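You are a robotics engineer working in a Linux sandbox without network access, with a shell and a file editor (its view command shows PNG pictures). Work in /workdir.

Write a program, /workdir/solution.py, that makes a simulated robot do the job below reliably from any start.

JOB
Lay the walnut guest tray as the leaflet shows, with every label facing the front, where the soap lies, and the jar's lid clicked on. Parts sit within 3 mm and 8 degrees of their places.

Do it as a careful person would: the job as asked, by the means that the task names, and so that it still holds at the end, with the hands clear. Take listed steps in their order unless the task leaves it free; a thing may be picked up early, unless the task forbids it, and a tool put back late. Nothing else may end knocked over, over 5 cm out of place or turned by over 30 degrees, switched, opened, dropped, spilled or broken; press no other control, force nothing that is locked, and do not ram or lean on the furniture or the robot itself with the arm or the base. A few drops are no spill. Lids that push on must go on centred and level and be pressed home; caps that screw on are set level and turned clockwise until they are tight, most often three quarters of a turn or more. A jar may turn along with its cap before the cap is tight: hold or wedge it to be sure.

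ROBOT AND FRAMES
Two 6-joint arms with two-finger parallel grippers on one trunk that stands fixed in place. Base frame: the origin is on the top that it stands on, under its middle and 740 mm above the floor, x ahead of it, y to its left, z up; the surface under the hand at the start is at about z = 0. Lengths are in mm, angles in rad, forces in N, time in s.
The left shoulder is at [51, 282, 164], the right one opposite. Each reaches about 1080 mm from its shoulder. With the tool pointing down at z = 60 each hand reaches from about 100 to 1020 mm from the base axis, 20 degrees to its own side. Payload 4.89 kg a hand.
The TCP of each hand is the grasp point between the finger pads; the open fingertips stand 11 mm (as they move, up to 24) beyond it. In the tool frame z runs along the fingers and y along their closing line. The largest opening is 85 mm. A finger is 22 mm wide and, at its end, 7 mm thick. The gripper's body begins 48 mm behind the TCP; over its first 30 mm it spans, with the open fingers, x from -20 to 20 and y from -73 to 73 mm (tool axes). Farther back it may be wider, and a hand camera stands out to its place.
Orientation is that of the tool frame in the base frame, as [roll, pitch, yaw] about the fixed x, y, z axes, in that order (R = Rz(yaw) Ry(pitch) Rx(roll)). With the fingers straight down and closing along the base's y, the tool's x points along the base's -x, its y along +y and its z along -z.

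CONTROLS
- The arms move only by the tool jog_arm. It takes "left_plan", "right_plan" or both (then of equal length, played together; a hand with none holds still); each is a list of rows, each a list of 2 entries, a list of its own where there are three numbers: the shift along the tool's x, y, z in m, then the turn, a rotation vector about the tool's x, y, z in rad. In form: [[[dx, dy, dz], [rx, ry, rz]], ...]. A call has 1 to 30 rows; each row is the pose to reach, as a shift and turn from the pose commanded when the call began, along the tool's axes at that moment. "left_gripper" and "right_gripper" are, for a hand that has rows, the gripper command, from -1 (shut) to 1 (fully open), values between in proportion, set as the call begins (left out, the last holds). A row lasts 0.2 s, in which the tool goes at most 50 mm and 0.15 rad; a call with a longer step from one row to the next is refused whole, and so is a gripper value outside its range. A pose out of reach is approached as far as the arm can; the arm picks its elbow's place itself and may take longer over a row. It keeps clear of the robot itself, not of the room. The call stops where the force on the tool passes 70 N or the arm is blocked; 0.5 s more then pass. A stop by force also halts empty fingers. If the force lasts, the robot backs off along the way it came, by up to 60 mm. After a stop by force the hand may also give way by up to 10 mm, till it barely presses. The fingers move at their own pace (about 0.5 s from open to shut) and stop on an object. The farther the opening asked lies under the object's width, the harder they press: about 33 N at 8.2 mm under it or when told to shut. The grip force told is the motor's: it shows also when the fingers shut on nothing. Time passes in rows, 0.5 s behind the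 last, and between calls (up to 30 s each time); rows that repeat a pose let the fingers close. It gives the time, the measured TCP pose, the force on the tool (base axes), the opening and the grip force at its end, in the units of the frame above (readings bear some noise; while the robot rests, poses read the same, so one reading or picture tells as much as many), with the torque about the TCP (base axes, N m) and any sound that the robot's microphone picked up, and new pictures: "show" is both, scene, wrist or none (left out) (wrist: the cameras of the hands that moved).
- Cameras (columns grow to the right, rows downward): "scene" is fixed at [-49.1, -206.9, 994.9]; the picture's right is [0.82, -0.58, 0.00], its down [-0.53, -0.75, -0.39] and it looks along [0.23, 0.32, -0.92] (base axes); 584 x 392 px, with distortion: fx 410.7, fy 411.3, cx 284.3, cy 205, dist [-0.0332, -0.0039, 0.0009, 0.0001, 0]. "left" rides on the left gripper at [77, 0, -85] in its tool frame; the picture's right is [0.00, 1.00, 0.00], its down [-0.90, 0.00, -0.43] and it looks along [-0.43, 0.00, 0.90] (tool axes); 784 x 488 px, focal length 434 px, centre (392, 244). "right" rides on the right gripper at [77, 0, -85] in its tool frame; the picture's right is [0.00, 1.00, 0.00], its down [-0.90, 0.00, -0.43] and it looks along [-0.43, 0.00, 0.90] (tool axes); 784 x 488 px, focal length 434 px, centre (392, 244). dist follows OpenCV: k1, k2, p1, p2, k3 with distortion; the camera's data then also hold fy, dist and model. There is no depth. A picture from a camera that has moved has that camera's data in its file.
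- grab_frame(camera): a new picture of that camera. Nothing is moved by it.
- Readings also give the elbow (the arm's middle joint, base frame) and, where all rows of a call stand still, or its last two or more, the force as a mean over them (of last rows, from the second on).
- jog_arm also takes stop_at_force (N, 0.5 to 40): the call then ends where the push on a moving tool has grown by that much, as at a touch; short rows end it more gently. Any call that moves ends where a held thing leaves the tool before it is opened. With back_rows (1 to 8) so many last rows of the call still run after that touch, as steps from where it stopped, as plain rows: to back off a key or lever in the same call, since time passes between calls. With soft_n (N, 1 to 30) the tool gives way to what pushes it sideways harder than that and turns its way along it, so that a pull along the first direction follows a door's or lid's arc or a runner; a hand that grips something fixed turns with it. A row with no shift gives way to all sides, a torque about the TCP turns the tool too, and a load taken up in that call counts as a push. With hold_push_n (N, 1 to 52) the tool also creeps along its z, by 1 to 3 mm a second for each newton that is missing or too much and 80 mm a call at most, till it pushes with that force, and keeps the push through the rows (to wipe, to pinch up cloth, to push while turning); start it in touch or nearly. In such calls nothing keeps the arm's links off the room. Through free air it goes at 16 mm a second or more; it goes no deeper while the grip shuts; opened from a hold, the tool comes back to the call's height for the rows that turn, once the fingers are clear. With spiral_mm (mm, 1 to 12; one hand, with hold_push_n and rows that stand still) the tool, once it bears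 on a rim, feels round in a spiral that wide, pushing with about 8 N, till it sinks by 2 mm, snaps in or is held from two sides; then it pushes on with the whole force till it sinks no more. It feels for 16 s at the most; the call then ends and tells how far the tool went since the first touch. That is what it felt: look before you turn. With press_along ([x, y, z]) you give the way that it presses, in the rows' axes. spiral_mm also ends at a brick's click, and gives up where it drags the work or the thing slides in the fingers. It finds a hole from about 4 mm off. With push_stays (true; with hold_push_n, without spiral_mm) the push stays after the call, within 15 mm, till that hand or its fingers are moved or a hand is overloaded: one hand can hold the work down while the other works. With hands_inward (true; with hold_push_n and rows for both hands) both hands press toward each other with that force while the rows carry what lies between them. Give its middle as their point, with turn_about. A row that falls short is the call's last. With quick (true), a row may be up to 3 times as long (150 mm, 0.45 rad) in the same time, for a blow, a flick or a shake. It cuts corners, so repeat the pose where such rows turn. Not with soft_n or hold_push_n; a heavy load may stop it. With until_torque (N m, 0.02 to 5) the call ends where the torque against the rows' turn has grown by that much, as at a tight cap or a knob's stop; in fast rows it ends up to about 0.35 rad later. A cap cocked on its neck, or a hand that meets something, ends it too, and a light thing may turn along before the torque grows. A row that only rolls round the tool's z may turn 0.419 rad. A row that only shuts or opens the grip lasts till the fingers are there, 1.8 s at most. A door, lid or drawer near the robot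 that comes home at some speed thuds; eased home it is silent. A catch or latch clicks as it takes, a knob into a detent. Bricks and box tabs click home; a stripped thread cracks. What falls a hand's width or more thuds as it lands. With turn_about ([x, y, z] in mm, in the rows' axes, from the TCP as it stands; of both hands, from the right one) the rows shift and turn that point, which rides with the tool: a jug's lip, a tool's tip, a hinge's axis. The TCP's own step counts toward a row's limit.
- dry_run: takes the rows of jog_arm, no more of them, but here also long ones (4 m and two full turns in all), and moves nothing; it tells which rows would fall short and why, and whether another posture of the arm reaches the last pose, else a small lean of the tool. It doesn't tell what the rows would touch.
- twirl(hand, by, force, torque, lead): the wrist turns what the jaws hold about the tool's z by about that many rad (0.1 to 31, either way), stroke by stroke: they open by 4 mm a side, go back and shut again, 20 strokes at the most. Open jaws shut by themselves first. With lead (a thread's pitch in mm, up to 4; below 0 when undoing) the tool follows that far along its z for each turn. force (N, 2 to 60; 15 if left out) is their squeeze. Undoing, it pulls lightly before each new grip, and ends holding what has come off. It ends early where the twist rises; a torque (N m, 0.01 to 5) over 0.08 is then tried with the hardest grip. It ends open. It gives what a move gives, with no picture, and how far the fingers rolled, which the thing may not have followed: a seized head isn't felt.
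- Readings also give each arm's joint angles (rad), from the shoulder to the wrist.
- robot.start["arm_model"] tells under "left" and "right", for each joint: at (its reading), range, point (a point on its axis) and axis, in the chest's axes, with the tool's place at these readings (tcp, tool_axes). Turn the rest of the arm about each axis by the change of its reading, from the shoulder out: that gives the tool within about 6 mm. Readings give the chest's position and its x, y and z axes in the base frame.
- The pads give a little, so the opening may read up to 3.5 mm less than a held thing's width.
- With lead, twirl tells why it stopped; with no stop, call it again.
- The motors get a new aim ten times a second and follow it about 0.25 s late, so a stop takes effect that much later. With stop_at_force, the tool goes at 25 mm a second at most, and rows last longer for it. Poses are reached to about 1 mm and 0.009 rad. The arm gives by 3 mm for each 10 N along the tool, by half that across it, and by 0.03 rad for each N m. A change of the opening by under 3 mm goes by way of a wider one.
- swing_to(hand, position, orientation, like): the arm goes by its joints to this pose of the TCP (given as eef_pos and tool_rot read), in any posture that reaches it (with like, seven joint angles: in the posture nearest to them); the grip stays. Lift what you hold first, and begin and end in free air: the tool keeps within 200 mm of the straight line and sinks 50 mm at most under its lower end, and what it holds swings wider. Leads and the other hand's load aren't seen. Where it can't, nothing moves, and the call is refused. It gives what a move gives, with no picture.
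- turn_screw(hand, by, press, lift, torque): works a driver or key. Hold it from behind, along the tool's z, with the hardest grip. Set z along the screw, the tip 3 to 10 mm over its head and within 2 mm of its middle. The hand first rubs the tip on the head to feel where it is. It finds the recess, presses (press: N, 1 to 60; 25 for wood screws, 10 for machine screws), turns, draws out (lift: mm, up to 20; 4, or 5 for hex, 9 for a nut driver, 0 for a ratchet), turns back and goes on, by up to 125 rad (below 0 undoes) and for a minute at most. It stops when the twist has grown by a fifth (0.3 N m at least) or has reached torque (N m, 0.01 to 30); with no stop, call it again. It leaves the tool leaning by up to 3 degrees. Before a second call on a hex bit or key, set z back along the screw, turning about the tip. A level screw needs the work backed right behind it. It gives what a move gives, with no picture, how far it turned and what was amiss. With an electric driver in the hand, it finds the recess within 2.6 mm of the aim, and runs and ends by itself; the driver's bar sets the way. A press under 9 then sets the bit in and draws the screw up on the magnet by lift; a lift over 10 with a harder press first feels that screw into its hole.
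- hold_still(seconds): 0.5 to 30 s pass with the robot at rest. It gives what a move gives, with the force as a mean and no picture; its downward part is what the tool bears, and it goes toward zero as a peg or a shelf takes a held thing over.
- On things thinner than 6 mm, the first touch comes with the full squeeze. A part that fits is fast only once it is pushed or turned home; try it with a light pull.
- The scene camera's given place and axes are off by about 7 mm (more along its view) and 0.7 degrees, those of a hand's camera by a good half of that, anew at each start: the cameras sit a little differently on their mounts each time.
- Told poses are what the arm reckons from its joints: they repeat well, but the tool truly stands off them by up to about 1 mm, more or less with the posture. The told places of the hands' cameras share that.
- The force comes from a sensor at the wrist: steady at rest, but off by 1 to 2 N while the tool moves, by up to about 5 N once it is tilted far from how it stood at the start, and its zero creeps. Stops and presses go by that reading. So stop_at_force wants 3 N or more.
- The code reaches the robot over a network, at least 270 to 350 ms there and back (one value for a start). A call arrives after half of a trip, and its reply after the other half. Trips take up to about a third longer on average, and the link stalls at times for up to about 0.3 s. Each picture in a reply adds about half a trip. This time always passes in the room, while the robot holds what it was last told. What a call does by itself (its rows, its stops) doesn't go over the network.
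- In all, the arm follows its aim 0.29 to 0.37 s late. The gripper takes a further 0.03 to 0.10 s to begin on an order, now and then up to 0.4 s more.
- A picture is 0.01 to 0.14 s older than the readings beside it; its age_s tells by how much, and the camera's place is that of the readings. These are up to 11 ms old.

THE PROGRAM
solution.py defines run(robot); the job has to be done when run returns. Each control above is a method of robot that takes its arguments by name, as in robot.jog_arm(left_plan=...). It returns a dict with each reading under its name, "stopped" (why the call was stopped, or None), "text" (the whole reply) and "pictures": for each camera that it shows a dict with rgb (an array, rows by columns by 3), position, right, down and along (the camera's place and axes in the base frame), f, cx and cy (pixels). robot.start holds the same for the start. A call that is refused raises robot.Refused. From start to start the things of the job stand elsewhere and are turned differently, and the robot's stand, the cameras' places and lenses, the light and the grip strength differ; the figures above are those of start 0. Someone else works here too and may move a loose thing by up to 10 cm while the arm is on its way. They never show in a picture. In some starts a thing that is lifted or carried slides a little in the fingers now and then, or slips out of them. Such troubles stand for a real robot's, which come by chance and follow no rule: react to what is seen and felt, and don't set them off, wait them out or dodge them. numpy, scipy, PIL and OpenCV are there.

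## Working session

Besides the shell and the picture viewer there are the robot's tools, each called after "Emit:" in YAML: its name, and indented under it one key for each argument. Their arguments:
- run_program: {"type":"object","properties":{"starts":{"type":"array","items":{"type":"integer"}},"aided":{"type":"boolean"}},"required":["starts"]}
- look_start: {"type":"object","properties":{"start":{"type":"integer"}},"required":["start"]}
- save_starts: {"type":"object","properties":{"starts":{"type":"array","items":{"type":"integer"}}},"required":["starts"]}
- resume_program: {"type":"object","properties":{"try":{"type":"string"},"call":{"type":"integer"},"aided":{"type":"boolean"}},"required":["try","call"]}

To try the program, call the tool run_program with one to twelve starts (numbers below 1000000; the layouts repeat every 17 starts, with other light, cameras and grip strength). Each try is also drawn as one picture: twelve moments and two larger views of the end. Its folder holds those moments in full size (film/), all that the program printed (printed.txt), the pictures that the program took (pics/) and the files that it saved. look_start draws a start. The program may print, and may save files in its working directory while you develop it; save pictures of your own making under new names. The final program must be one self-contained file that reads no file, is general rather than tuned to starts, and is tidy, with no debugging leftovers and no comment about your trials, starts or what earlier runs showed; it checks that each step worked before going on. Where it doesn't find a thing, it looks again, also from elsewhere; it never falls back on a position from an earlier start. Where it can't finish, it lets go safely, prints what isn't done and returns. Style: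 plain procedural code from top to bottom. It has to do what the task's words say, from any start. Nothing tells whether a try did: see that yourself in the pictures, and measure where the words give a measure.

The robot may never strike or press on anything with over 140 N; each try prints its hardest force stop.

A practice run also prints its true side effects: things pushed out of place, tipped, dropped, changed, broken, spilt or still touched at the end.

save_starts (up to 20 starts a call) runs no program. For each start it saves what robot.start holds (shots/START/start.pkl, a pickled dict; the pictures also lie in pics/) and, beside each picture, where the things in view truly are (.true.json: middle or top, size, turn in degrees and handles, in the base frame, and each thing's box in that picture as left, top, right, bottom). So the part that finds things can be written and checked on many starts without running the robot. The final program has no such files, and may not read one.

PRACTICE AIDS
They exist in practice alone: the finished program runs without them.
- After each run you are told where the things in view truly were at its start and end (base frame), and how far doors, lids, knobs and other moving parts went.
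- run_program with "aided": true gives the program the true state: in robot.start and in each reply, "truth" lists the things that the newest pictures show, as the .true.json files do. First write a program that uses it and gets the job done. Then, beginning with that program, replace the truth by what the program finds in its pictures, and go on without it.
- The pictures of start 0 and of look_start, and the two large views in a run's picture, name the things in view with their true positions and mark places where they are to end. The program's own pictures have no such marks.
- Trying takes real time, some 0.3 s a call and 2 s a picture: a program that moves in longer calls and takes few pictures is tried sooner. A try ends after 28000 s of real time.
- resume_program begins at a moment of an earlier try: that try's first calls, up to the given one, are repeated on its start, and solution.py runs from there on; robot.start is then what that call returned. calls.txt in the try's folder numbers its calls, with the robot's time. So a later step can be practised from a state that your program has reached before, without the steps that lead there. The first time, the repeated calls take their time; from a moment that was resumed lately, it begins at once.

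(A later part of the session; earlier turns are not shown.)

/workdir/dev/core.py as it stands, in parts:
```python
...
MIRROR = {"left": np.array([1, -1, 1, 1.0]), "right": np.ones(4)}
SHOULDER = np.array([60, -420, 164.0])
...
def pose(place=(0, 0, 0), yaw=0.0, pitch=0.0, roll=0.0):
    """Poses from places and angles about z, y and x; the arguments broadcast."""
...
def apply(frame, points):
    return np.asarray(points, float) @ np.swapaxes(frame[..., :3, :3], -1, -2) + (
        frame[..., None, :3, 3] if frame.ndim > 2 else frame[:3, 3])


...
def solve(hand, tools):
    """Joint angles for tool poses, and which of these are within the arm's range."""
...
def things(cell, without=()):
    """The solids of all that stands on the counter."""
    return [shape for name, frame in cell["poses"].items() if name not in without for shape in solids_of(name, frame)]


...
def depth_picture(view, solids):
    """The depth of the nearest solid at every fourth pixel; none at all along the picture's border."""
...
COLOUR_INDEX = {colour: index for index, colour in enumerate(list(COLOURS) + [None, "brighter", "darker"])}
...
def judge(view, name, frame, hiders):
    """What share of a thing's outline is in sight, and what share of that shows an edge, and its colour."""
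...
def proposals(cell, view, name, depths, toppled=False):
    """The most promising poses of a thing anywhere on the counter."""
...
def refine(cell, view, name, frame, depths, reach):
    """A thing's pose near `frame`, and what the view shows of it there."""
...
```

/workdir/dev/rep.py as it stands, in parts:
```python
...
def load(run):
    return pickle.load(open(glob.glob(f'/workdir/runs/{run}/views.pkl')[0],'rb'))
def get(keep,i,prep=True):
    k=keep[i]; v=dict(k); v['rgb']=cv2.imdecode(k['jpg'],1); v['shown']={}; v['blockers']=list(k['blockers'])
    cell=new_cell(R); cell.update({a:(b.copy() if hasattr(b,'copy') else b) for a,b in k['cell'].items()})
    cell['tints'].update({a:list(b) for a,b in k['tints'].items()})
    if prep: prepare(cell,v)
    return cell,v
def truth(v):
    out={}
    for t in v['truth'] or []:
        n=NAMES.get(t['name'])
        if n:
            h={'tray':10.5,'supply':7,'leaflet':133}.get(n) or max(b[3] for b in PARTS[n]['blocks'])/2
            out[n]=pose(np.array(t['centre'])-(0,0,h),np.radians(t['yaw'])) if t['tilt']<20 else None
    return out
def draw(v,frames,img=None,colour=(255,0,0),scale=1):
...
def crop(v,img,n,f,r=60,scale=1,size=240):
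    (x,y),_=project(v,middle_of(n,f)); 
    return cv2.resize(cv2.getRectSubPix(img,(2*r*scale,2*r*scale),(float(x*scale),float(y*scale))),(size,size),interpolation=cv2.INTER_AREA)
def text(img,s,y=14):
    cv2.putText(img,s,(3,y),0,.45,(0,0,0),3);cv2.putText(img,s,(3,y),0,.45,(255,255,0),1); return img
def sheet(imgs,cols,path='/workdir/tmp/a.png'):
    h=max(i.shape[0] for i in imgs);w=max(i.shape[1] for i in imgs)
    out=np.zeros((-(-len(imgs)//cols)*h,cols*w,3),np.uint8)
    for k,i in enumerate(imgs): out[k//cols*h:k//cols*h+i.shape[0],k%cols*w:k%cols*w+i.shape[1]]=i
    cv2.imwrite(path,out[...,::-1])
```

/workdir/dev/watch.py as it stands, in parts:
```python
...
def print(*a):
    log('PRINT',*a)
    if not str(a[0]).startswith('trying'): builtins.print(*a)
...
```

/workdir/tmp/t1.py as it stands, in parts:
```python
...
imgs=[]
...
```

```bash
cd /workdir && cat src/h_handle.py; cat dev/watch.py; cat dev/rep.py; cat tmp/v1.py
```

```text
# ---------------------------------------------------------------------------------- handling

PATIENCE = 3000.0
SQUEEZE = 9.0
LAST_LOOK = 45.0
TOLERANCE, TURN_TOLERANCE = 3.0, np.radians(8)


def downward(cell, hand):
    """Straight down, in the tool's axes."""
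    return (-tool_now(cell, hand)[2, :3]).tolist()


def descend(cell, hand, goal):
    """Go to a pose among the things, where nothing should be touched."""
    if slide(cell, hand, goal, stop_at_force=8):
        raise Trouble("the %s hand met something" % hand)


def take(cell, plan):
    """Grip a part as planned, if it is still where it was, and lift it."""
    name, hand, grip, width = plan["name"], plan["hand"], plan["grip"], plan["width"]
    planned = cell["poses"][name]

    def gap_at(frame):
        return grip_gaps(cell, hand, name, frame, grip[None], np.array([width]))[0]

    opening = width + np.clip(FINGER_PLAY + 2 * (gap_at(planned) - 3), FINGER_PLAY, WIDE_PLAY)
    cell["failed"].setdefault(name, []).append((hand, planned @ grip))
    if not travel(cell, hand, column(planned @ grip, name, planned), opening):
        raise Trouble("there is no clear way to the %s" % name)
    for height in (LAST_LOOK, 0):
        look(cell, hand)
        frame = cell["poses"].get(name)
        if name not in cell["examined"] or gap_between(name, planned, frame) > 6:
            cell["examined"].discard(name)
            raise Trouble("the %s has been moved" % name)
        if gap_at(frame) < 0:
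            raise Trouble("there is too little room beside the %s" % name)
        descend(cell, hand, raised(frame @ grip, height))
    settle(cell, hand, frame @ grip)
    in_hand = inverse(tool_now(cell, hand)) @ frame
    set_opening(cell, hand, width - SQUEEZE, 5)
    if abs(opening_now(cell, hand) - width + 1) > 3.5:
        set_opening(cell, hand, max(opening, opening_now(cell, hand) + FINGER_PLAY))
        cell["examined"].discard(name)
        raise Trouble("the fingers did not close on the %s" % name)
    cell["failed"][name].pop()
    cell["held"][hand], cell["last seen"][name] = (name, in_hand), cell["poses"].pop(name)
    rise(cell, hand)


def carry(cell, hand, goal):
    """Bring a held part over a pose; gives the turn with which it came, as a round part may have any, or None."""
    name, in_hand = cell["held"][hand]
    width = held_width(cell, hand)
    turns = pose(yaw=ROUND_TURNS if is_round(name) else np.zeros(1))
    choice = turns @ inverse(in_hand)
    gaps = grip_gaps(cell, hand, name, goal, choice, np.full(len(turns), width))
    for index in np.argsort(-gaps)[:np.count_nonzero(gaps > 0.5)]:
        if travel(cell, hand, column(goal @ choice[index], name, goal)):
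            return turns[index]
        cell["failed"].setdefault(name, []).append((hand, goal @ choice[index]))
    return None


def let_go(cell, hand, frame):
    """Open the fingers round a part that rests at `frame`, and leave it."""
    name, width = cell["held"][hand][0], held_width(cell, hand)
    cell["held"][hand] = None
    set_pose(cell, name, frame, 2.0)
    set_opening(cell, hand, width + FINGER_PLAY)
    rise(cell, hand)


def set_down(cell, hand, spot):
    """Stand a held part on a free spot, if there is a way there."""
    turn = carry(cell, hand, spot)
    if turn is None:
        return False
    look(cell, hand)
    name, in_hand = cell["held"][hand]
    tool = spot @ turn @ inverse(in_hand)
    slide(cell, hand, raised(tool, 8), stop_at_force=4) or slide(cell, hand, raised(tool, -10), 2.0, stop_at_force=4)
    let_go(cell, hand, spot @ turn)
    if name not in look(cell, hand)["shown"]:
        cell["examined"].discard(name)
        cell["fallen"][name] = spot @ turn
    return True


def aim(cell, hand, turn):
    """The tool's pose that puts a held part in its place, from one picture of both the part and the guest tray."""
    name, before = cell["held"][hand]
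    view = look(cell, hand)
    in_hand = cell["held"][hand][1]
    if gap_between(name, before, in_hand) > FAR_SLIDE:
        raise Trouble("the %s has slid too far in the fingers" % name)
    if name not in view["shown"] and name not in cell["gripped anew"]:
        cell["gripped anew"].add(name)
        raise Trouble("the %s does not show between the fingers" % name)
    follow_tray(cell, view)
    return place_of(cell, name) @ turn @ inverse(in_hand)


def put_in_place(cell, hand):
    """Lower a held part into its place; if it lands on the rim, push it in, or else feel for the hole."""
    name = cell["held"][hand][0]
    depth = LID_PLUG if name == "lid" else TRAY_TOP - POCKET_FLOOR
    for _ in range(3):
        expected = place_of(cell, name)
        turn = carry(cell, hand, expected)
        if turn is None:
            raise Trouble("there is no clear way to the place of the %s" % name)
        tool = aim(cell, hand, turn)
        if gap_between(name, expected, place_of(cell, name)) < 6:
            break

    def is_in():
        return tool_now(cell, hand)[2, 3] - tool[2, 3] < 0.55 * depth

    for radius in (3, 4, 6):
        descend(cell, hand, raised(tool, depth + 6))
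        tool = aim(cell, hand, turn)
        settle(cell, hand, raised(tool, depth + 4))
        slide(cell, hand, raised(tool, -9), 2.0, stop_at_force=4)
        for feeling in ({}, {"spiral_mm": radius}):
            if not is_in():
                jog(cell, hand, [tool_now(cell, hand)] * 4, hold_push_n=8, press_along=downward(cell, hand), **feeling)
        if is_in():
            let_go(cell, hand, place_of(cell, name) @ turn)
            cell["placed"].add(name)
            return
    cell["failed"].setdefault(name, []).append((hand, tool))
    raise Trouble("the %s does not go into its place" % name)


def is_in_place(cell, view, name):
    """Whether a view shows a laid part in its place, with its label to the front; None if it cannot tell."""
    goal, hiders = place_of(cell, name), things(cell, [name])
    if judge(view, name, goal, hiders)[0] < 0.35:
        return None
    frame = fit([view], name, goal, hiders, (1, 1, 2, 0.01, 0.01, 0.02), None, (6, 5, 4, 3, 2, 2))
    _, edges, colour = judge(view, name, frame, hiders)
    error = change_of(inverse(goal) @ frame)
    if "label" in PARTS[name] and label_evidence(cell, [view], name, frame) < -0.6:
        return False
    if edges > 0.6 and np.linalg.norm(error[:3]) < TOLERANCE and np.linalg.norm(error[3:]) < TURN_TOLERANCE:
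        return True
    return False if edges < 0.45 or colour < 0.1 or np.linalg.norm(error[:3]) > 1.5 * TOLERANCE else None


def confirm(cell, names, view=None):
    """Look until each of these laid parts is seen in its place, or twice seen not to be; those count as lost."""
    votes, headings = dict.fromkeys(names, 0), []
    for _ in range(6):
        if view:
            follow_tray(cell, view)
        for name in list(votes) if view else []:
            verdict = is_in_place(cell, view, name)
            votes[name] += verdict is False
            if votes[name] == 2:
                lose(cell, name, place_of(cell, name))
            if verdict or votes[name] == 2:
                del votes[name]
        if not votes:
            return
        frames = {name: place_of(cell, name) for name in votes}
        middle = np.mean([middle_of(name, frame) for name, frame in frames.items()], axis=0)

        def worth(view):
            shares = [in_sight(view, apply(frame, hull_points(name)), things(cell, [name])).mean() + (
                label_in_sight(cell, view, name, frame)[1] if "label" in PARTS[name] else 0) for name, frame in frames.items()]
            ray = unit(camera_of(view)[:3, 3] - middle)
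            return 2 * np.mean(shares) + 2 * min([np.linalg.norm(ray - heading) for heading in headings] + [0.5])

        hands = [hand for hand in HANDS if cell["errors"][hand] == min(cell["errors"].values())] or HANDS
        view = go_and_look(cell, [option for hand in hands for option in viewpoints(cell, hand, middle, (260, 330))], worth)
        headings += [unit(camera_of(view)[:3, 3] - middle)] if view else []


def press_lid(cell):
    """Press the lid home with shut fingertips on its middle, until it clicks."""
    lid = place_of(cell, "lid")
    yaw, tilt = np.array(list(itertools.product(np.arange(16) * np.pi / 8, TILTS[:5]))).T
    tips = np.c_[11 * np.sign(tilt), np.zeros(len(tilt)), np.full(len(tilt), -tip_reach(0))]
    choice = pose((0, 0, PARTS["lid"]["blocks"][0][3] + 5), yaw, tilt) @ DOWN @ pose(tips)
    options = [(3 / gap + 4 * tilt[index] ** 2 + length_of([joints_now(cell, hand), solve(hand, lid @ choice[index])[0][0]]) / 5000,
                hand, index) for hand in HANDS
               for index, gap in enumerate(grip_gaps(cell, hand, "lid", lid, choice, np.zeros(len(choice)))) if gap > GRIP_GAP]
    for _, hand, index in sorted(options)[:12]:
        if not travel(cell, hand, column(lid @ choice[index], "lid", lid), 0):
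            continue
        descend(cell, hand, raised(lid @ choice[index], 6))
        slide(cell, hand, raised(lid @ choice[index], -9), 2.0, stop_at_force=4)
        for push in (10, 15, 22, 30, 40):
            jog(cell, hand, [tool_now(cell, hand)] * 4, hold_push_n=push, press_along=downward(cell, hand))
            if has_clicked(cell) and push > 10:
                break
        rise(cell, hand)
        return


def has_clicked(cell):
    return any("snap" in sound or "click" in sound for sound in cell["heard"])


def recover(cell):
    """After trouble: both hands empty and above the things."""
    for hand in HANDS:
        try:
            rise(cell, hand)
            if cell["held"][hand]:
                name, in_hand = cell["held"][hand]
                if not any(set_down(cell, hand, spot) for spot in free_spots(cell, name) + [cell["last seen"][name]]):
                    slide(cell, hand, raised(tool_now(cell, hand), -1.5 * HOVER), 5.0, stop_at_force=4)
                    let_go(cell, hand, tool_now(cell, hand) @ in_hand)
                    lose(cell, name, cell["poses"][name])
        except (Trouble, cell["robot"].Refused) as trouble:
            print("while recovering:", trouble)


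def move(cell, plan):
    """Take a part as planned, and lay it in its place or stand it on the plan's spot."""
    take(cell, plan)
    if "spot" not in plan:
        cell["heard"].clear()
        put_in_place(cell, plan["hand"])
        confirm(cell, [plan["name"]], look(cell, plan["hand"]))
    elif not set_down(cell, plan["hand"], plan["spot"]):
        raise Trouble("there is no clear way to set the %s down" % plan["name"])


def lay(cell, name):
    """Bring one part to its place, in as many moves as that takes."""
    for _ in range(20):
        if name in cell["placed"] or (name == "lid" and "jar" not in cell["placed"]) or cell["reading"]["clock"] > PATIENCE:
            return
        try:
            lost = [part for part in PARTS if part not in cell["poses"] and part not in cell["given up"]]
            if not search(cell, lost):
                cell["given up"].update(part for part in lost if part not in cell["poses"])
            if name not in cell["poses"]:
                return
            calibrate_hands(cell)
            plan = plan_move(cell, name) or plan_clearing(cell, name) or dict(name=name, hand=None)
            if plan["name"] not in cell["examined"]:
                examine(cell, plan["name"], plan["hand"])
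            elif plan["hand"]:
                move(cell, plan)
            elif not cell["failed"].pop(name, None):
                return
        except (Trouble, cell["robot"].Refused) as trouble:
            print("trying again:", trouble)
            recover(cell)


def survey(cell):
    """Find all the things and calibrate the cameras; tells whether the guest tray was found."""
    study(cell, new_view(cell, "scene", cell["robot"].start["pictures"]["scene"]))
    overview(cell)
    search(cell, THINGS)
    if "tray" not in cell["poses"]:
        return False
    cell["floor"] = OVER_THINGS
    cell["stood"] = [frame[:2, 3] for frame in cell["poses"].values()]
    calibrate_hands(cell)
    overview(cell)
    for name in ("leaflet", "supply"):
        sharpen(cell, name)
    return True


def new_cell(robot):
    cameras = HANDS + ("scene",)
    return {"robot": robot, "reading": robot.start, "heard": [], "random": np.random.default_rng(0),
            "mounts": {camera: np.eye(4) for camera in cameras}, "errors": dict.fromkeys(cameras, UNCALIBRATED),
            "tints": {camera: [] for camera in cameras}, "floor": LEAFLET_TOP + 20, "unseen": counter_grid(),
            "poses": {}, "doubts": {}, "last seen": {}, "fallen": {}, "failed": {}, "held": dict.fromkeys(HANDS),
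            "trails": {hand: [] for hand in HANDS},
            "examined": set(), "placed": set(), "gripped anew": set(), "given up": set()}


def run(robot):
    cell, clicked = new_cell(robot), False
    try:
        for _ in range(3 if survey(cell) else 0):
            for name in PARTS:
                if name not in cell["placed"]:
                    lay(cell, name)
            if "lid" in cell["placed"] and not clicked:
                press_lid(cell)
                clicked = has_clicked(cell)
            hidden = {"jar"} if "lid" in cell["placed"] else set()
            confirm(cell, [name for name in PARTS if name in cell["placed"] - hidden])
            clicked &= "lid" in cell["placed"]
            if clicked and len(cell["placed"]) == len(PARTS):
                break
        for hand in HANDS:
            stand_upright(cell, hand)
    except (Trouble, robot.Refused) as trouble:
        print("stopping:", trouble)
        recover(cell)
    undone = ["the %s is not in its place" % name for name in PARTS if name not in cell["placed"]]
    undone += [] if clicked else ["the lid is not clicked on"]
    print("Not done: " + "; ".join(undone) if undone else "The guest tray is laid.")
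import pickle,time,traceback,builtins,functools
NAMES={'walnut guest tray':'tray','body lotion bottle':'lotion','mouth rinse bottle':'rinse','dental kit carton':'dental kit','shower cap carton':'shower cap','wrapped face soap':'soap','cotton pad jar':'jar','bamboo jar lid':'lid','guest tray leaflet':'leaflet','white supply tray':'supply'}
CAP=900; LOG=open('log.txt','w'); KEEP=[]; CUR={}
np.set_printoptions(suppress=True,precision=2,linewidth=170)
def log(*a): builtins.print(*a,file=LOG,flush=True)
def print(*a):
    log('PRINT',*a)
    if not str(a[0]).startswith('trying'): builtins.print(*a)
class Spy:
    def __init__(s,robot): s.r=robot; s.start=robot.start; s.Refused=robot.Refused; s.n=0; s.odd=0; s.last=robot.start.get('truth')
    def __getattr__(s,n):
        def f(**k):
            if s.n>CAP or s.odd>25: raise RuntimeError('call cap')
            o=getattr(s.r,n)(**k); s.n+=1
            if n not in ('grab_frame','dry_run'):
                odd=[l for l in o['text'].split('\n') if not re.match(r'(clock|left_|right_|chest|left joints|right joints|head pan|stops so|truth|hardest press)',l) and 'by as much as was asked' not in l]
                if odd: log('  !',s.n,o['clock'],odd)
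                if 'out of reach' in o['text']: s.odd+=1; log('     joints',*[(np.delete(o[h+'_joint angles'],2),solve(h,pose(o[h+'_eef_pos'],*o[h+'_tool_rot'][::-1]))[0][0]) for h in HANDS if h+'_plan' in k])
            if o.get('pictures'): s.last=o.get('truth')
            if 'spiral_mm' in k: log('  SPIRAL',k['spiral_mm'])
            return o
        return f
STACK=[]
def traced(name,show=lambda r:''):
    g=globals(); inner=g[name]
    def f(cell,*a,**k):
        STACK.append(name); t=time.process_time()
        try:
            r=inner(cell,*a,**k)
            log(' '*len(STACK)+name,*[x for x in a if isinstance(x,str)],'->',show(r),'| call',cell['robot'].n,'clock',cell['reading']['clock'],'cpu',round(time.process_time()-t))
            return r
        finally: STACK.pop()
    g[name]=f
for n_ in('examine','take','put_in_place','confirm','press_lid','recover','survey','sharpen','overview'): traced(n_)
for n_ in('calibrate','set_down'): traced(n_,str)
for n_ in('plan_move','plan_clearing'): traced(n_,lambda p:p and (p['name'],p['hand'],round(float(p['cost']),2),'tilt',round(float(np.arccos(min(1,abs(p['grip'][2,2])))),2),p['spot'][:3,3] if 'spot' in p else ''))
_study,_lose,_place,_mount,_run,_new=study,lose,is_in_place,solve_mount,run,new_cell
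def study(cell,view):
    before=dict(cell['poses']); held=dict(cell['held']); again='truth' in view
    if not again:
        view['truth']=cell['robot'].last
        KEEP.append({k:v for k,v in view.items() if k not in('rgb','shown')}|dict(jpg=cv2.imencode('.png',view['rgb'])[1],mount=view['mount'].copy(),blockers=list(view['blockers']),stack=list(STACK),call=cell['robot'].n,tints={k:v[:1500] for k,v in cell['tints'].items() if k==view['camera']},cell={k:(v.copy() if hasattr(v,'copy') else v) for k,v in cell.items() if k in('poses','doubts','fallen','placed','held','errors','examined','last seen')}))
    _study(cell,view); notes=[]
    for n,f in cell['poses'].items():
        if n not in before: notes.append(f'+{n}{f[:3,3].round()}'+('' if f[2,2]>.9 else 'LYING'))
        elif np.linalg.norm(f[:3,3]-before[n][:3,3])>max(8,2*KEEP[-1]['cell']['doubts'].get(n,0)): notes.append(f'MOVED {n}{(f-before[n])[:3,3].round()}')
    for h,x in held.items():
        if x and cell['held'][h] and h==view['camera']: notes.append(f"held{change_of(cell['held'][h][1]@inverse(x[1]))[:3].round(1)}"+('' if x[0] in view['shown'] else 'UNSEEN'))
    for t in view['truth'] or []:
        n=NAMES.get(t['name'])
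        if n in view['shown'] and n in cell['poses']:
            e=np.linalg.norm(cell['poses'][n][:2,3]-t['centre'][:2])
            if t['tilt']<5 and e>2.5+1.5*cell['doubts'][n]: notes.append(f"ERR {n} {e:.0f}/{cell['doubts'][n]:.0f}")
            if n in cell['examined'] and 'label' in PARTS[n] and t['tilt']<5 and abs((np.degrees(yaw_of(cell['poses'][n]))-t['yaw']+180)%360-180)>6: notes.append(f"YAWERR {n} {np.degrees(yaw_of(cell['poses'][n])):.0f} {t['yaw']}")
    log('      view',len(KEEP)-1,'again' if again else '',view['camera'][0],STACK[-1:],''.join(n[:2] for n in view['shown']),*notes)
    return view
def lose(cell,name,frame): log('  LOSE',name,frame[:3,3]); _lose(cell,name,frame)
def is_in_place(cell,view,name):
    r=_place(cell,view,name)
    if not r: log('      inplace',name,r)
    return r
def solve_mount(cell,views,name):
    r=_mount(cell,views,name); log('      mount',change_of(r[0])*(1,1,1,57,57,57),'miss',r[2]); return r
def run(robot):
    try: _run(Spy(robot))
    except Exception as e: log(traceback.format_exc()); builtins.print('EXC',repr(e)[:150])
    pickle.dump(KEEP,open('views.pkl','wb'))
"""Replay saved views of a run."""
import os,sys,glob,pickle
os.environ['OMP_NUM_THREADS']='1';os.environ['OPENBLAS_NUM_THREADS']='1'
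sys.path.insert(0,'/workdir/dev')
from core import *
import core
np.set_printoptions(suppress=True,precision=2,linewidth=170)
NAMES={'walnut guest tray':'tray','body lotion bottle':'lotion','mouth rinse bottle':'rinse','dental kit carton':'dental kit','shower cap carton':'shower cap','wrapped face soap':'soap','cotton pad jar':'jar','bamboo jar lid':'lid','guest tray leaflet':'leaflet','white supply tray':'supply'}
class R: start={}
def load(run):
    return pickle.load(open(glob.glob(f'/workdir/runs/{run}/views.pkl')[0],'rb'))
def get(keep,i,prep=True):
    k=keep[i]; v=dict(k); v['rgb']=cv2.imdecode(k['jpg'],1); v['shown']={}; v['blockers']=list(k['blockers'])
    cell=new_cell(R); cell.update({a:(b.copy() if hasattr(b,'copy') else b) for a,b in k['cell'].items()})
    cell['tints'].update({a:list(b) for a,b in k['tints'].items()})
    if prep: prepare(cell,v)
    return cell,v
def truth(v):
    out={}
    for t in v['truth'] or []:
        n=NAMES.get(t['name'])
        if n:
            h={'tray':10.5,'supply':7,'leaflet':133}.get(n) or max(b[3] for b in PARTS[n]['blocks'])/2
            out[n]=pose(np.array(t['centre'])-(0,0,h),np.radians(t['yaw'])) if t['tilt']<20 else None
    return out
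def draw(v,frames,img=None,colour=(255,0,0),scale=1):
    img=cv2.resize(v['rgb'],None,fx=scale,fy=scale,interpolation=cv2.INTER_CUBIC) if img is None else img
    for n,f in frames.items():
        if f is None: continue
        p,o,_=outline(v,n,f,120)
        if len(p)==0: continue
        for (x,y),d in zip(*project(v,p)):
            if d>20 and abs(x)<5000 and abs(y)<5000: cv2.circle(img,(int((x+.5)*scale),int((y+.5)*scale)),1 if scale>2 else 0,colour,-1)
    return img
def crop(v,img,n,f,r=60,scale=1,size=240):
    (x,y),_=project(v,middle_of(n,f)); 
    return cv2.resize(cv2.getRectSubPix(img,(2*r*scale,2*r*scale),(float(x*scale),float(y*scale))),(size,size),interpolation=cv2.INTER_AREA)
def text(img,s,y=14):
    cv2.putText(img,s,(3,y),0,.45,(0,0,0),3);cv2.putText(img,s,(3,y),0,.45,(255,255,0),1); return img
def sheet(imgs,cols,path='/workdir/tmp/a.png'):
    h=max(i.shape[0] for i in imgs);w=max(i.shape[1] for i in imgs)
    out=np.zeros((-(-len(imgs)//cols)*h,cols*w,3),np.uint8)
    for k,i in enumerate(imgs): out[k//cols*h:k//cols*h+i.shape[0],k%cols*w:k%cols*w+i.shape[1]]=i
    cv2.imwrite(path,out[...,::-1])
import sys; sys.path.insert(0,'/workdir/dev')
from rep import *
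keep=load(sys.argv[1]); imgs=[]
for i in eval(sys.argv[2]):
    cell,v=get(keep,i,False)
    img=draw(v,{n:f for n,f in cell['poses'].items() if n!='leaflet'})
    for h,x in cell['held'].items():
        if x and h==v['camera']: img=draw(v,{x[0]:v['tool']@x[1]},img,(0,255,0))
    w=int(sys.argv[3]) if len(sys.argv)>3 else 640
    imgs.append(text(cv2.resize(img,(w,w*488//784),interpolation=cv2.INTER_AREA),f"{i} {v['camera']} {keep[i]['stack'][-1:]}"))
    if len(sys.argv)>4: print(i,[(NAMES.get(t['name']),np.round(t['centre'],1).tolist(),t['yaw'],t['tilt']) for t in v['truth'] if NAMES.get(t['name']) in sys.argv[4].split(',')])
sheet(imgs,1280//w)
```

```bash
cd /workdir && python tmp/v1.py 023_start1 "[0,1,2,3,4,5,6,7,12]" 426 lotion,supply,tray,soap; sed -n 1,45p runs/023_start1/calls.txt | cut -c1-200
```

```text
0 [('tray', [132.0, -162.0, 11.0], -82.0, 0), ('lotion', [33.0, 263.0, 41.0], 6.0, 0), ('soap', [124.0, 285.0, 19.0], -90.0, 0)]
1 [('tray', [132.0, -162.0, 11.0], -82.0, 0), ('lotion', [33.0, 263.0, 41.0], 6.0, 0), ('soap', [124.0, 285.0, 19.0], -90.0, 0)]
2 [('tray', [132.0, -162.0, 11.0], -82.0, 0), ('lotion', [33.0, 263.0, 41.0], 6.0, 0), ('soap', [124.0, 285.0, 19.0], -90.0, 0)]
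3 [('tray', [132.0, -162.0, 11.0], -82.0, 0), ('lotion', [33.0, 263.0, 41.0], 6.0, 0), ('soap', [124.0, 285.0, 19.0], -90.0, 0)]
4 [('tray', [132.0, -162.0, 11.0], -82.0, 0), ('lotion', [33.0, 263.0, 41.0], 6.0, 0), ('soap', [124.0, 285.0, 19.0], -90.0, 0), ('supply', [160.0, 190.0, 7.0], -90.0, 0)]
5 [('tray', [132.0, -162.0, 11.0], -82.0, 0), ('lotion', [33.0, 263.0, 41.0], 6.0, 0), ('soap', [124.0, 285.0, 19.0], -90.0, 0)]
6 [('tray', [132.0, -162.0, 11.0], -82.0, 0), ('lotion', [12.0, 268.0, 41.0], 3.0, 0), ('soap', [124.0, 285.0, 19.0], -90.0, 0), ('supply', [160.0, 190.0, 7.0], -90.0, 0)]
7 [('tray', [132.0, -162.0, 11.0], -82.0, 0), ('lotion', [-1.0, 269.0, 43.0], 5.0, 9), ('soap', [124.0, 285.0, 19.0], -90.0, 0), ('supply', [160.0, 190.0, 7.0], -90.0, 0)]
12 [('tray', [132.0, -162.0, 11.0], -82.0, 0), ('lotion', [-1.0, 268.0, 41.0], 3.0, 0), ('soap', [124.0, 285.0, 19.0], -90.0, 0)]
1 13.2 s jog_arm
2 17.3 s jog_arm
3 18.8 s hold_still
4 19.2 s grab_frame
5 24.2 s jog_arm
6 25.6 s hold_still
7 26.0 s grab_frame
8 31.2 s jog_arm
9 34.9 s jog_arm
10 38.3 s jog_arm
11 39.8 s hold_still
12 40.1 s grab_frame
13 44.1 s jog_arm
14 45.5 s hold_still
15 45.9 s grab_frame
16 51.0 s jog_arm
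17 54.5 s jog_arm
18 58.5 s jog_arm
19 59.9 s hold_still
20 60.3 s grab_frame
21 65.7 s jog_arm
22 69.2 s jog_arm
23 70.5 s hold_still
24 70.9 s grab_frame
25 74.7 s jog_arm
26 76.8 s jog_arm
27 78.2 s jog_arm
28 79.6 s jog_arm
29 81.2 s jog_arm
30 82.7 s jog_arm
31 84.1 s jog_arm
32 85.7 s jog_arm
33 87.1 s jog_arm
34 90.2 s jog_arm
35 91.6 s hold_still
36 92.0 s grab_frame
37 98.1 s jog_arm
38 104.0 s jog_arm
39 109.2 s jog_arm
40 110.6 s hold_still
41 111.0 s grab_frame
42 117.8 s jog_arm
43 123.0 s jog_arm
44 128.1 s jog_arm
45 129.5 s hold_still
```

View /workdir/tmp/a.png

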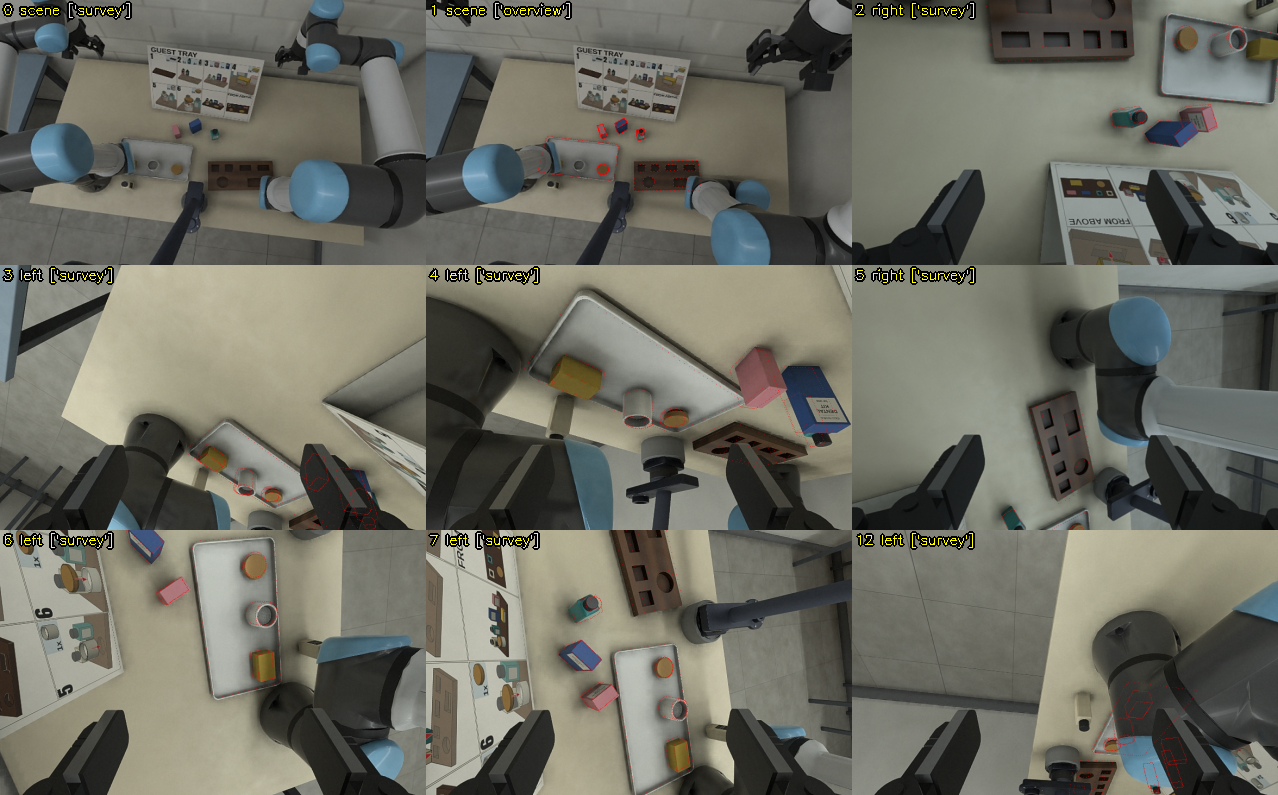

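```bash
cd /workdir && cat tmp/t1.py; cat > tmp/t2.py <<'E'
import sys; sys.path.insert(0,'/workdir/dev')
from rep import *
keep=load(sys.argv[1]); name=sys.argv[2]; imgs=[]
for i in eval(sys.argv[3]):
    cell,v=get(keep,i)
    T=truth(v).get(name)
    if T is None: continue
    depths=np.minimum(depth_picture(v,v['blockers']),depth_picture(v,things(cell,[name])))
    props=proposals(cell,v,name,depths)
    print(i,v['camera'],'props',[(p[:2,3].round().tolist()) for p in props])
    s=refine(cell,v,name,T,depths,12)
    print('   true refine',s['frame'][:3,3].round(),'seen',round(s['seen'],2),'judge',np.round(judge(v,name,s['fitted'],things(cell,[name])),2),s['shown'])
    img=draw(v,{name:s['fitted']},scale=4)
    imgs.append(text(crop(v,img,name,T,30 if v['camera']=='scene' else 70,4,320),str(i)))
    m=v['matches']; mm=np.dstack([m[COLOUR_INDEX[name]],m[COLOUR_INDEX['black']],m[COLOUR_INDEX['white']]])
    imgs.append(crop(v,cv2.resize((mm*255).astype(np.uint8),None,fx=4,fy=4),name,T,30 if v['camera']=='scene' else 70,4,320))
sheet(imgs,4)
E
python tmp/t2.py 023_start1 lotion "[0,1,3,4,6,12]"
```

```text
import sys; sys.path.insert(0,'dev')
from rep import *
imgs=[]
run,n=sys.argv[1:3]
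keep=load(run); f0=None
for i in range(len(keep)):
    f0=truth(keep[i]).get(n,f0)
    if i not in eval(sys.argv[3]): continue
    cell,v=get(keep,i); f=f0; known=cell['poses'].get(n,f)
    depths=np.minimum(depth_picture(v,v['blockers']),depth_picture(v,things(cell,[n])))
    s=refine(cell,v,n,known,depths,cell['doubts'].get(n,0)+doubt_from(cell,v,n,f)+3)
    s2=refine(cell,v,n,f,depths,8)
    print(i,v['camera'],'doubt',round(cell['doubts'].get(n,0)),'off',round(gap_between(n,known,f)),np.array(judge(v,n,s['fitted'],things(cell,[n]))),s['shown'],round(gap_between(n,s['frame'],f)),'from truth',np.array(judge(v,n,s2['fitted'],things(cell,[n]))),round(np.linalg.norm(camera_of(v)[:3,3]-f[:3,3])))
    img=draw(v,{n:s['fitted']},scale=3)
    imgs.append(text(crop(v,img,n,f,60,3,300) if n in PARTS else cv2.resize(img,(588,366),interpolation=cv2.INTER_AREA),f'{i}'))
sheet(imgs[:6 if n not in PARTS else 28],4 if n in PARTS else 2)
0 scene props [[28.0, 256.0], [28.0, 256.0], [28.0, 256.0], [412.0, -104.0]]
   true refine [ 28. 260.   0.] seen 1.0 judge [1.   0.7  0.51] False
1 scene props [[28.0, 256.0], [32.0, 256.0], [28.0, 256.0]]
   true refine [ 28. 260.   0.] seen 1.0 judge [1.   0.7  0.51] False
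3 left props [[140.0, 376.0], [124.0, 300.0], [136.0, 88.0], [140.0, 376.0]]
   true refine [ 29. 252.   0.] seen 0.33 judge [0.33 0.71 0.93] False
4 left props [[128.0, 96.0], [132.0, 368.0], [136.0, 368.0], [128.0, 88.0]]
   true refine [ 26. 258.   0.] seen 0.45 judge [0.45 0.97 0.9 ] True
6 left props [[148.0, 308.0], [132.0, 304.0], [128.0, 260.0], [128.0, 344.0]]
   true refine [ 15. 266.   0.] seen 0.35 judge [0.35 0.74 0.64] False
12 left props [[4.0, 264.0], [4.0, 264.0], [8.0, 252.0], [-4.0, 276.0]]
   true refine [  3. 265.   0.] seen 1.0 judge [1.   0.82 0.57] True
```

View /workdir/tmp/a.png

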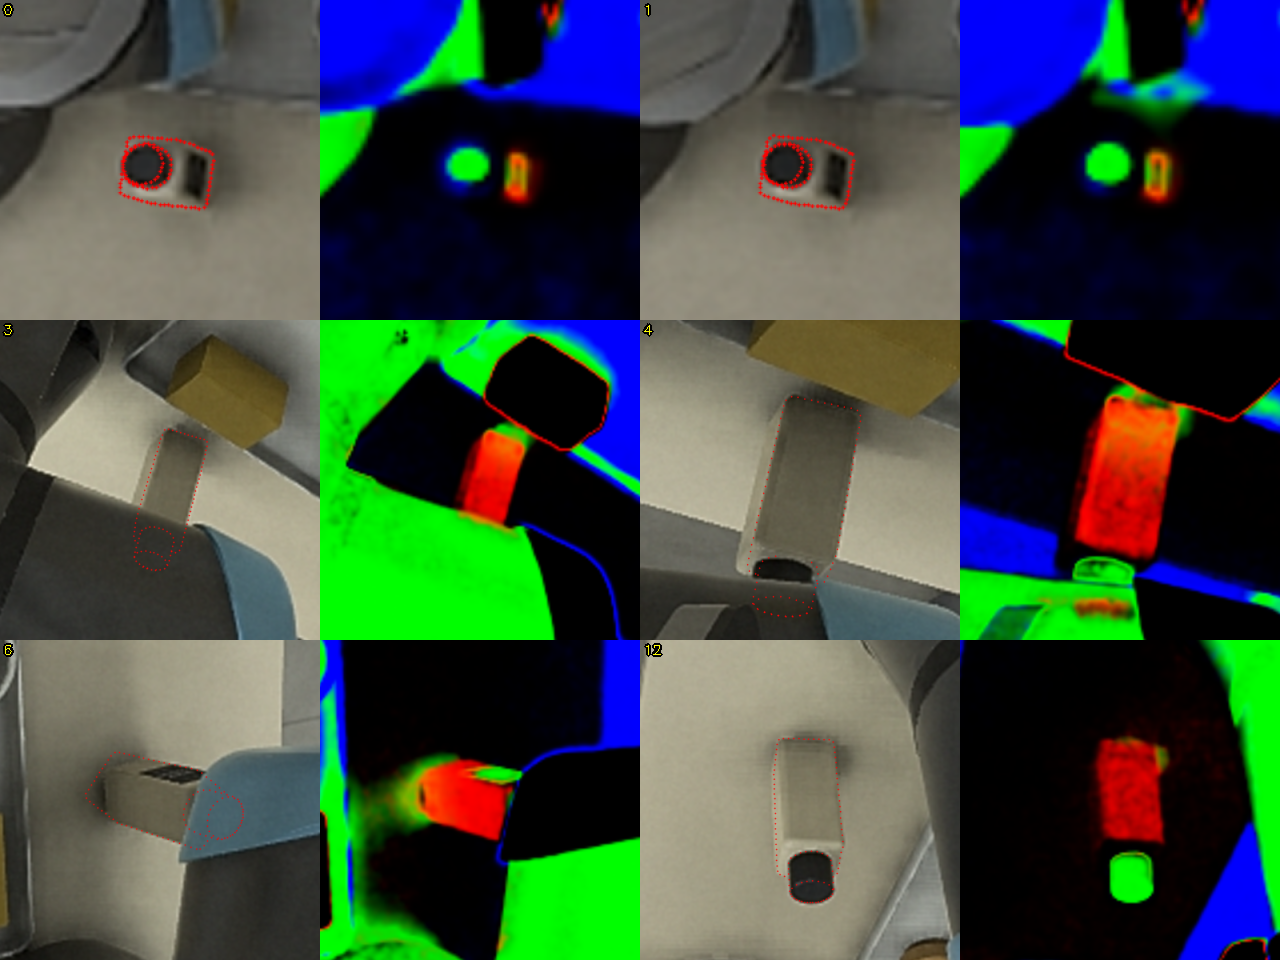

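```bash
cd /workdir && cat > tmp/t3.py <<'E'
import sys; sys.path.insert(0,'/workdir/dev')
from rep import *
keep=load('023_start1')
for i in (3,4,6,7,10,12,17):
    k=keep[i]; j=solve('left',k['tool'])[0][0]
    h=apply(pose(SHOULDER,yaw=j[0]),[(0,110,0),(0,145,0)])*MIRROR['left'][:3]
    t=[t for t in k['truth'] if 'lotion' in t['name']]
    print(i,k['call'],j,h[1].round(),t and (t[0]['centre'],t[0]['tilt']))
E
python tmp/t3.py; cat tmp/f1.py tmp/f2.py; grep -l "leant" runs/*/log.txt; grep -h "leant" runs/*/printed.txt | head
```

```text
3 12 [-0.35 -0.09  1.7   1.35  1.71 -2.81] [110. 284. 164.] ([33.0, 263.0, 41.0], 0)
4 15 [-0.34 -0.39  2.26  1.35  1.39 -2.83] [108. 283. 164.] ([33.0, 263.0, 41.0], 0)
6 24 [ 0.17 -0.3   1.76  1.18  1.37  1.61] [ 36. 277. 164.] ([12.0, 268.0, 41.0], 0)
7 36 [0.23 0.02 1.58 1.11 1.06 1.64] [ 27. 279. 164.] ([-1.0, 269.0, 43.0], 9)
10 51 [ 0.18  0.11  1.25  0.9   1.87 -1.3 ] [ 34. 277. 164.] ([-1.0, 268.0, 41.0], 0)
12 60 [-2.73 -0.63  2.15  1.34  1.82  2.18] [118. 553. 164.] ([-1.0, 268.0, 41.0], 0)
17 80 [-0.13 -0.63  2.4   1.52  1.41 -2.59] [ 79. 276. 164.] ([-1.0, 268.0, 41.0], 0)
"""find statistics: usage runs names step -> pickle of records"""
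import sys; sys.path.insert(0,'/workdir/dev')
from rep import *
import time
runs,names,step,out=sys.argv[1].split(','),sys.argv[2].split(','),int(sys.argv[3]),sys.argv[4]
if names==['all']: names=list(PARTS)
rec=[]
for run in runs:
    keep=load(run); T={}
    for i,k in enumerate(keep):
        for t in k['truth'] or []:
            if t['name'] in NAMES: T[NAMES[t['name']]]=t
        if i%step or i<1: continue
        cell,v=get(keep,i)
        for h,x in cell['held'].items():
            if x and h==v['camera']: v['blockers']+=[(*s[:3],1.5) for s in solids_of(x[0],v['tool']@x[1])]
        rd=depth_picture(v,v['blockers'])
        for n in names:
            if n not in T or n in cell['placed'] or any(x and x[0]==n for x in cell['held'].values()): continue
            t=T[n]; c=dict(cell); c['poses']={m:f for m,f in cell['poses'].items() if m!=n}; c['fallen']={n:np.eye(4)}
            if t['tilt']>5 or t['centre'][2]>60: continue
            tf=pose(np.array(t['centre'])-(0,0,max(b[3] for b in PARTS[n]['blocks'])/2),np.radians(t['yaw']))
            hid=things(c); depths=np.minimum(rd,depth_picture(v,hid)); dist=np.linalg.norm(camera_of(v)[:3,3]-tf[:3,3])
            vis=judge(v,n,tf,hid)[0]; S=[]
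            taken=things(c,['tray','supply'])+MAST+PEDESTALS['left']+PEDESTALS['right']
            for f in proposals(c,v,n,depths)+proposals(c,v,n,depths,True):
                s=refine(c,v,n,f,depths,1.2*SEARCH_STEP[n]); j=judge(v,n,s['fitted'],hid)
                S.append(dict(err=np.linalg.norm(middle_of(n,s['frame'])[:2]-tf[:2,3]),up=s['frame'][2,2],seen=j[0],edges=j[1],colour=j[2],mid=distance(middle_of(n,s['frame']),taken).min(),hull=distance(apply(s['frame'],hull_points(n)),taken).min(),frame=s['fitted'],drift=gap_between(n,s['frame'],s['fitted']),dist=np.linalg.norm(camera_of(v)[:3,3]-s['frame'][:3,3])))
            rec.append(dict(run=run,i=i,cam=v['camera'],name=n,vis=vis,dist=dist,tol=3+1.5*cell['errors'][v['camera']]*dist,S=S))
    pickle.dump(rec,open(out,'wb'))
import sys,pickle,glob; sys.path.insert(0,'/workdir/dev')
from rep import *
rec=[r for f in glob.glob(sys.argv[1]) for r in pickle.load(open(f,'rb'))]
for n in PARTS:
    R=[r for r in rec if r['name']==n]
    if not R: continue
    le,lc=FEATURES_NEEDED[n]
    vis=[r for r in R if r['vis']>.7 and (r['dist']<680 or r['cam']=='scene')]
    true=[max([s for s in r['S'] if s['err']<r['tol'] and s['up']>.9],key=lambda s:s['edges'],default=None) for r in vis]
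    e=np.array([s['edges'] if s else 0 for s in true]); c=np.array([s['colour'] if s else 0 for s in true])
    print(n,'views',len(R),'visible',len(vis),'proposed',(e>0).sum(),'found',((e>le)&(c>lc)).sum(),'edges pct',np.percentile(e[e>0],[2,10,25,50]),'colour',np.percentile(c[e>0],[2,10,25,50]))
    for kind,cond,le in(('upright',lambda s:s['up']>.9,le),('other',lambda s:s['up']<.9 and s['seen']>.6,EDGES_IF_TOPPLED)):
        F=sorted([(s['edges'],s,r) for r in R for s in r['S'] if cond(s) and (s['err']>r['tol']+5 or s['up']<.9) and s['seen']>.4 and s['colour']>lc and s['mid']>-2 and s['edges']>le-.1],key=lambda x:-x[0])
        print('   false',kind,len(F),'above',sum(x[0]>le for x in F))
        for _,s,r in F[:int(sys.argv[2])]: print('      ',r['run'],r['i'],r['cam'][0],{k:round(float(s[k]),2) for k in('err','up','seen','edges','colour','hull','drift','dist')})
runs/009_start5/log.txt
runs/012_start16/log.txt
runs/013_start0/log.txt
runs/023_start1/log.txt
  ! 3.5 ['the left upper arm leant on something, up to 19 N', 'head pan, tilt: [-0.007, 1.248]'] [-1.251, -0.22, 0.0, 1.868, 1.648, 1.571, -0.298] [0.576, 0.213, 0.0, 1.367, 1.58, 1.571, 0.576]
  ! 7.8 ['the left upper arm leant on something, up to 19 N', 'head pan, tilt: [-0.007, 1.248]'] [-1.25, -0.22, 0.0, 1.868, 1.649, 1.574, -0.298] [-0.291, -0.012, 0.0, 1.613, 1.602, 1.571, 0.546]
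  ! 10.8 ['the left upper arm leant on something, up to 26 N', 'head pan, tilt: [-0.007, 1.248]', 'stops so far: 1, the hardest at 91 N', 'stopped in row 11 (right hand): the force on the tool passed its limit at 91 N (the readings are from after the stop); the commanded pose is now the measured one'] [-1.248, -0.218, 0.0, 1.869, 1.649, 1.574, -0.298] [-0.969, -0.206, 0.0, 1.852, 1.703, 1.67, 0.6]
  ! 3.1 ['the left upper arm leant on something, up to 26 N'] [-1.255, -0.22, 0.0, 1.871, 1.649, 1.564, -0.529] [0.656, 0.059, 0.0, 1.513, 1.574, 1.571, 0.656]
  ! 6.7 ['the left upper arm leant on something, up to 28 N'] [-1.251, -0.22, 0.0, 1.869, 1.649, 1.566, -0.527] [-0.281, -0.077, 0.0, 1.688, 1.609, 1.571, 0.654]
  ! 9.7 ['the left upper arm leant on something, up to 43 N', 'hardest press of base, trunk or arm so far: 42 N', 'stops so far: 1, the hardest at 75 N', 'stopped in row 12 (right hand): the force on the tool passed its limit at 75 N (the readings are from after the stop); the commanded pose is now the measured one'] [-1.251, -0.22, 0.0, 1.869, 1.649, 1.566, -0.527] [-1.004, -0.213, 0.0, 1.862, 1.691, 1.62, 0.668]
  ! 8.1 ['the right forearm leant on something, up to 27 N', 'head pan, tilt: [-0.18, 1.251]', 'stops so far: 1', 'stopped in row 15 (right hand): the arm was blocked (forearm on something outside); the commanded pose is now the measured one'] [-1.248, -0.222, 0.0, 1.873, 1.655, 1.574, 0.045] [-0.965, -0.152, 0.0, 1.831, 1.682, 1.559, -0.024]
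  ! 3.7 ['the left forearm leant on something, up to 34 N', 'stops so far: 1', 'stopped in row 15 (left hand): the arm was blocked; the commanded pose is now the measured one'] [-0.815, -0.047, 0.0, 1.733, 1.688, 1.566, 0.012] [0.211, 0.204, 0.0, 1.504, 1.707, 1.569, 0.211]
  ! 10.9 ['the right forearm leant on something, up to 36 N', 'head pan, tilt: [0.234, 1.086]', 'stops so far: 1', 'stopped in row 12 (right hand): the arm was blocked; the commanded pose is now the measured one'] [-1.248, -0.218, 0.0, 1.869, 1.651, 1.574, -0.545] [-0.984, -0.166, 0.0, 1.801, 1.634, 1.567, 0.609]
  ! 8.5 ['the right forearm leant on something, up to 24 N', 'head pan, tilt: [-0.143, 1.141]', 'stops so far: 1', 'stopped in row 16 (right hand): the arm was blocked (hand on something outside); the commanded pose is now the measured one'] [-1.248, -0.216, 0.0, 1.866, 1.646, 1.573, 0.126] [-0.983, -0.166, 0.0, 1.81, 1.644, 1.566, 0.086]
```

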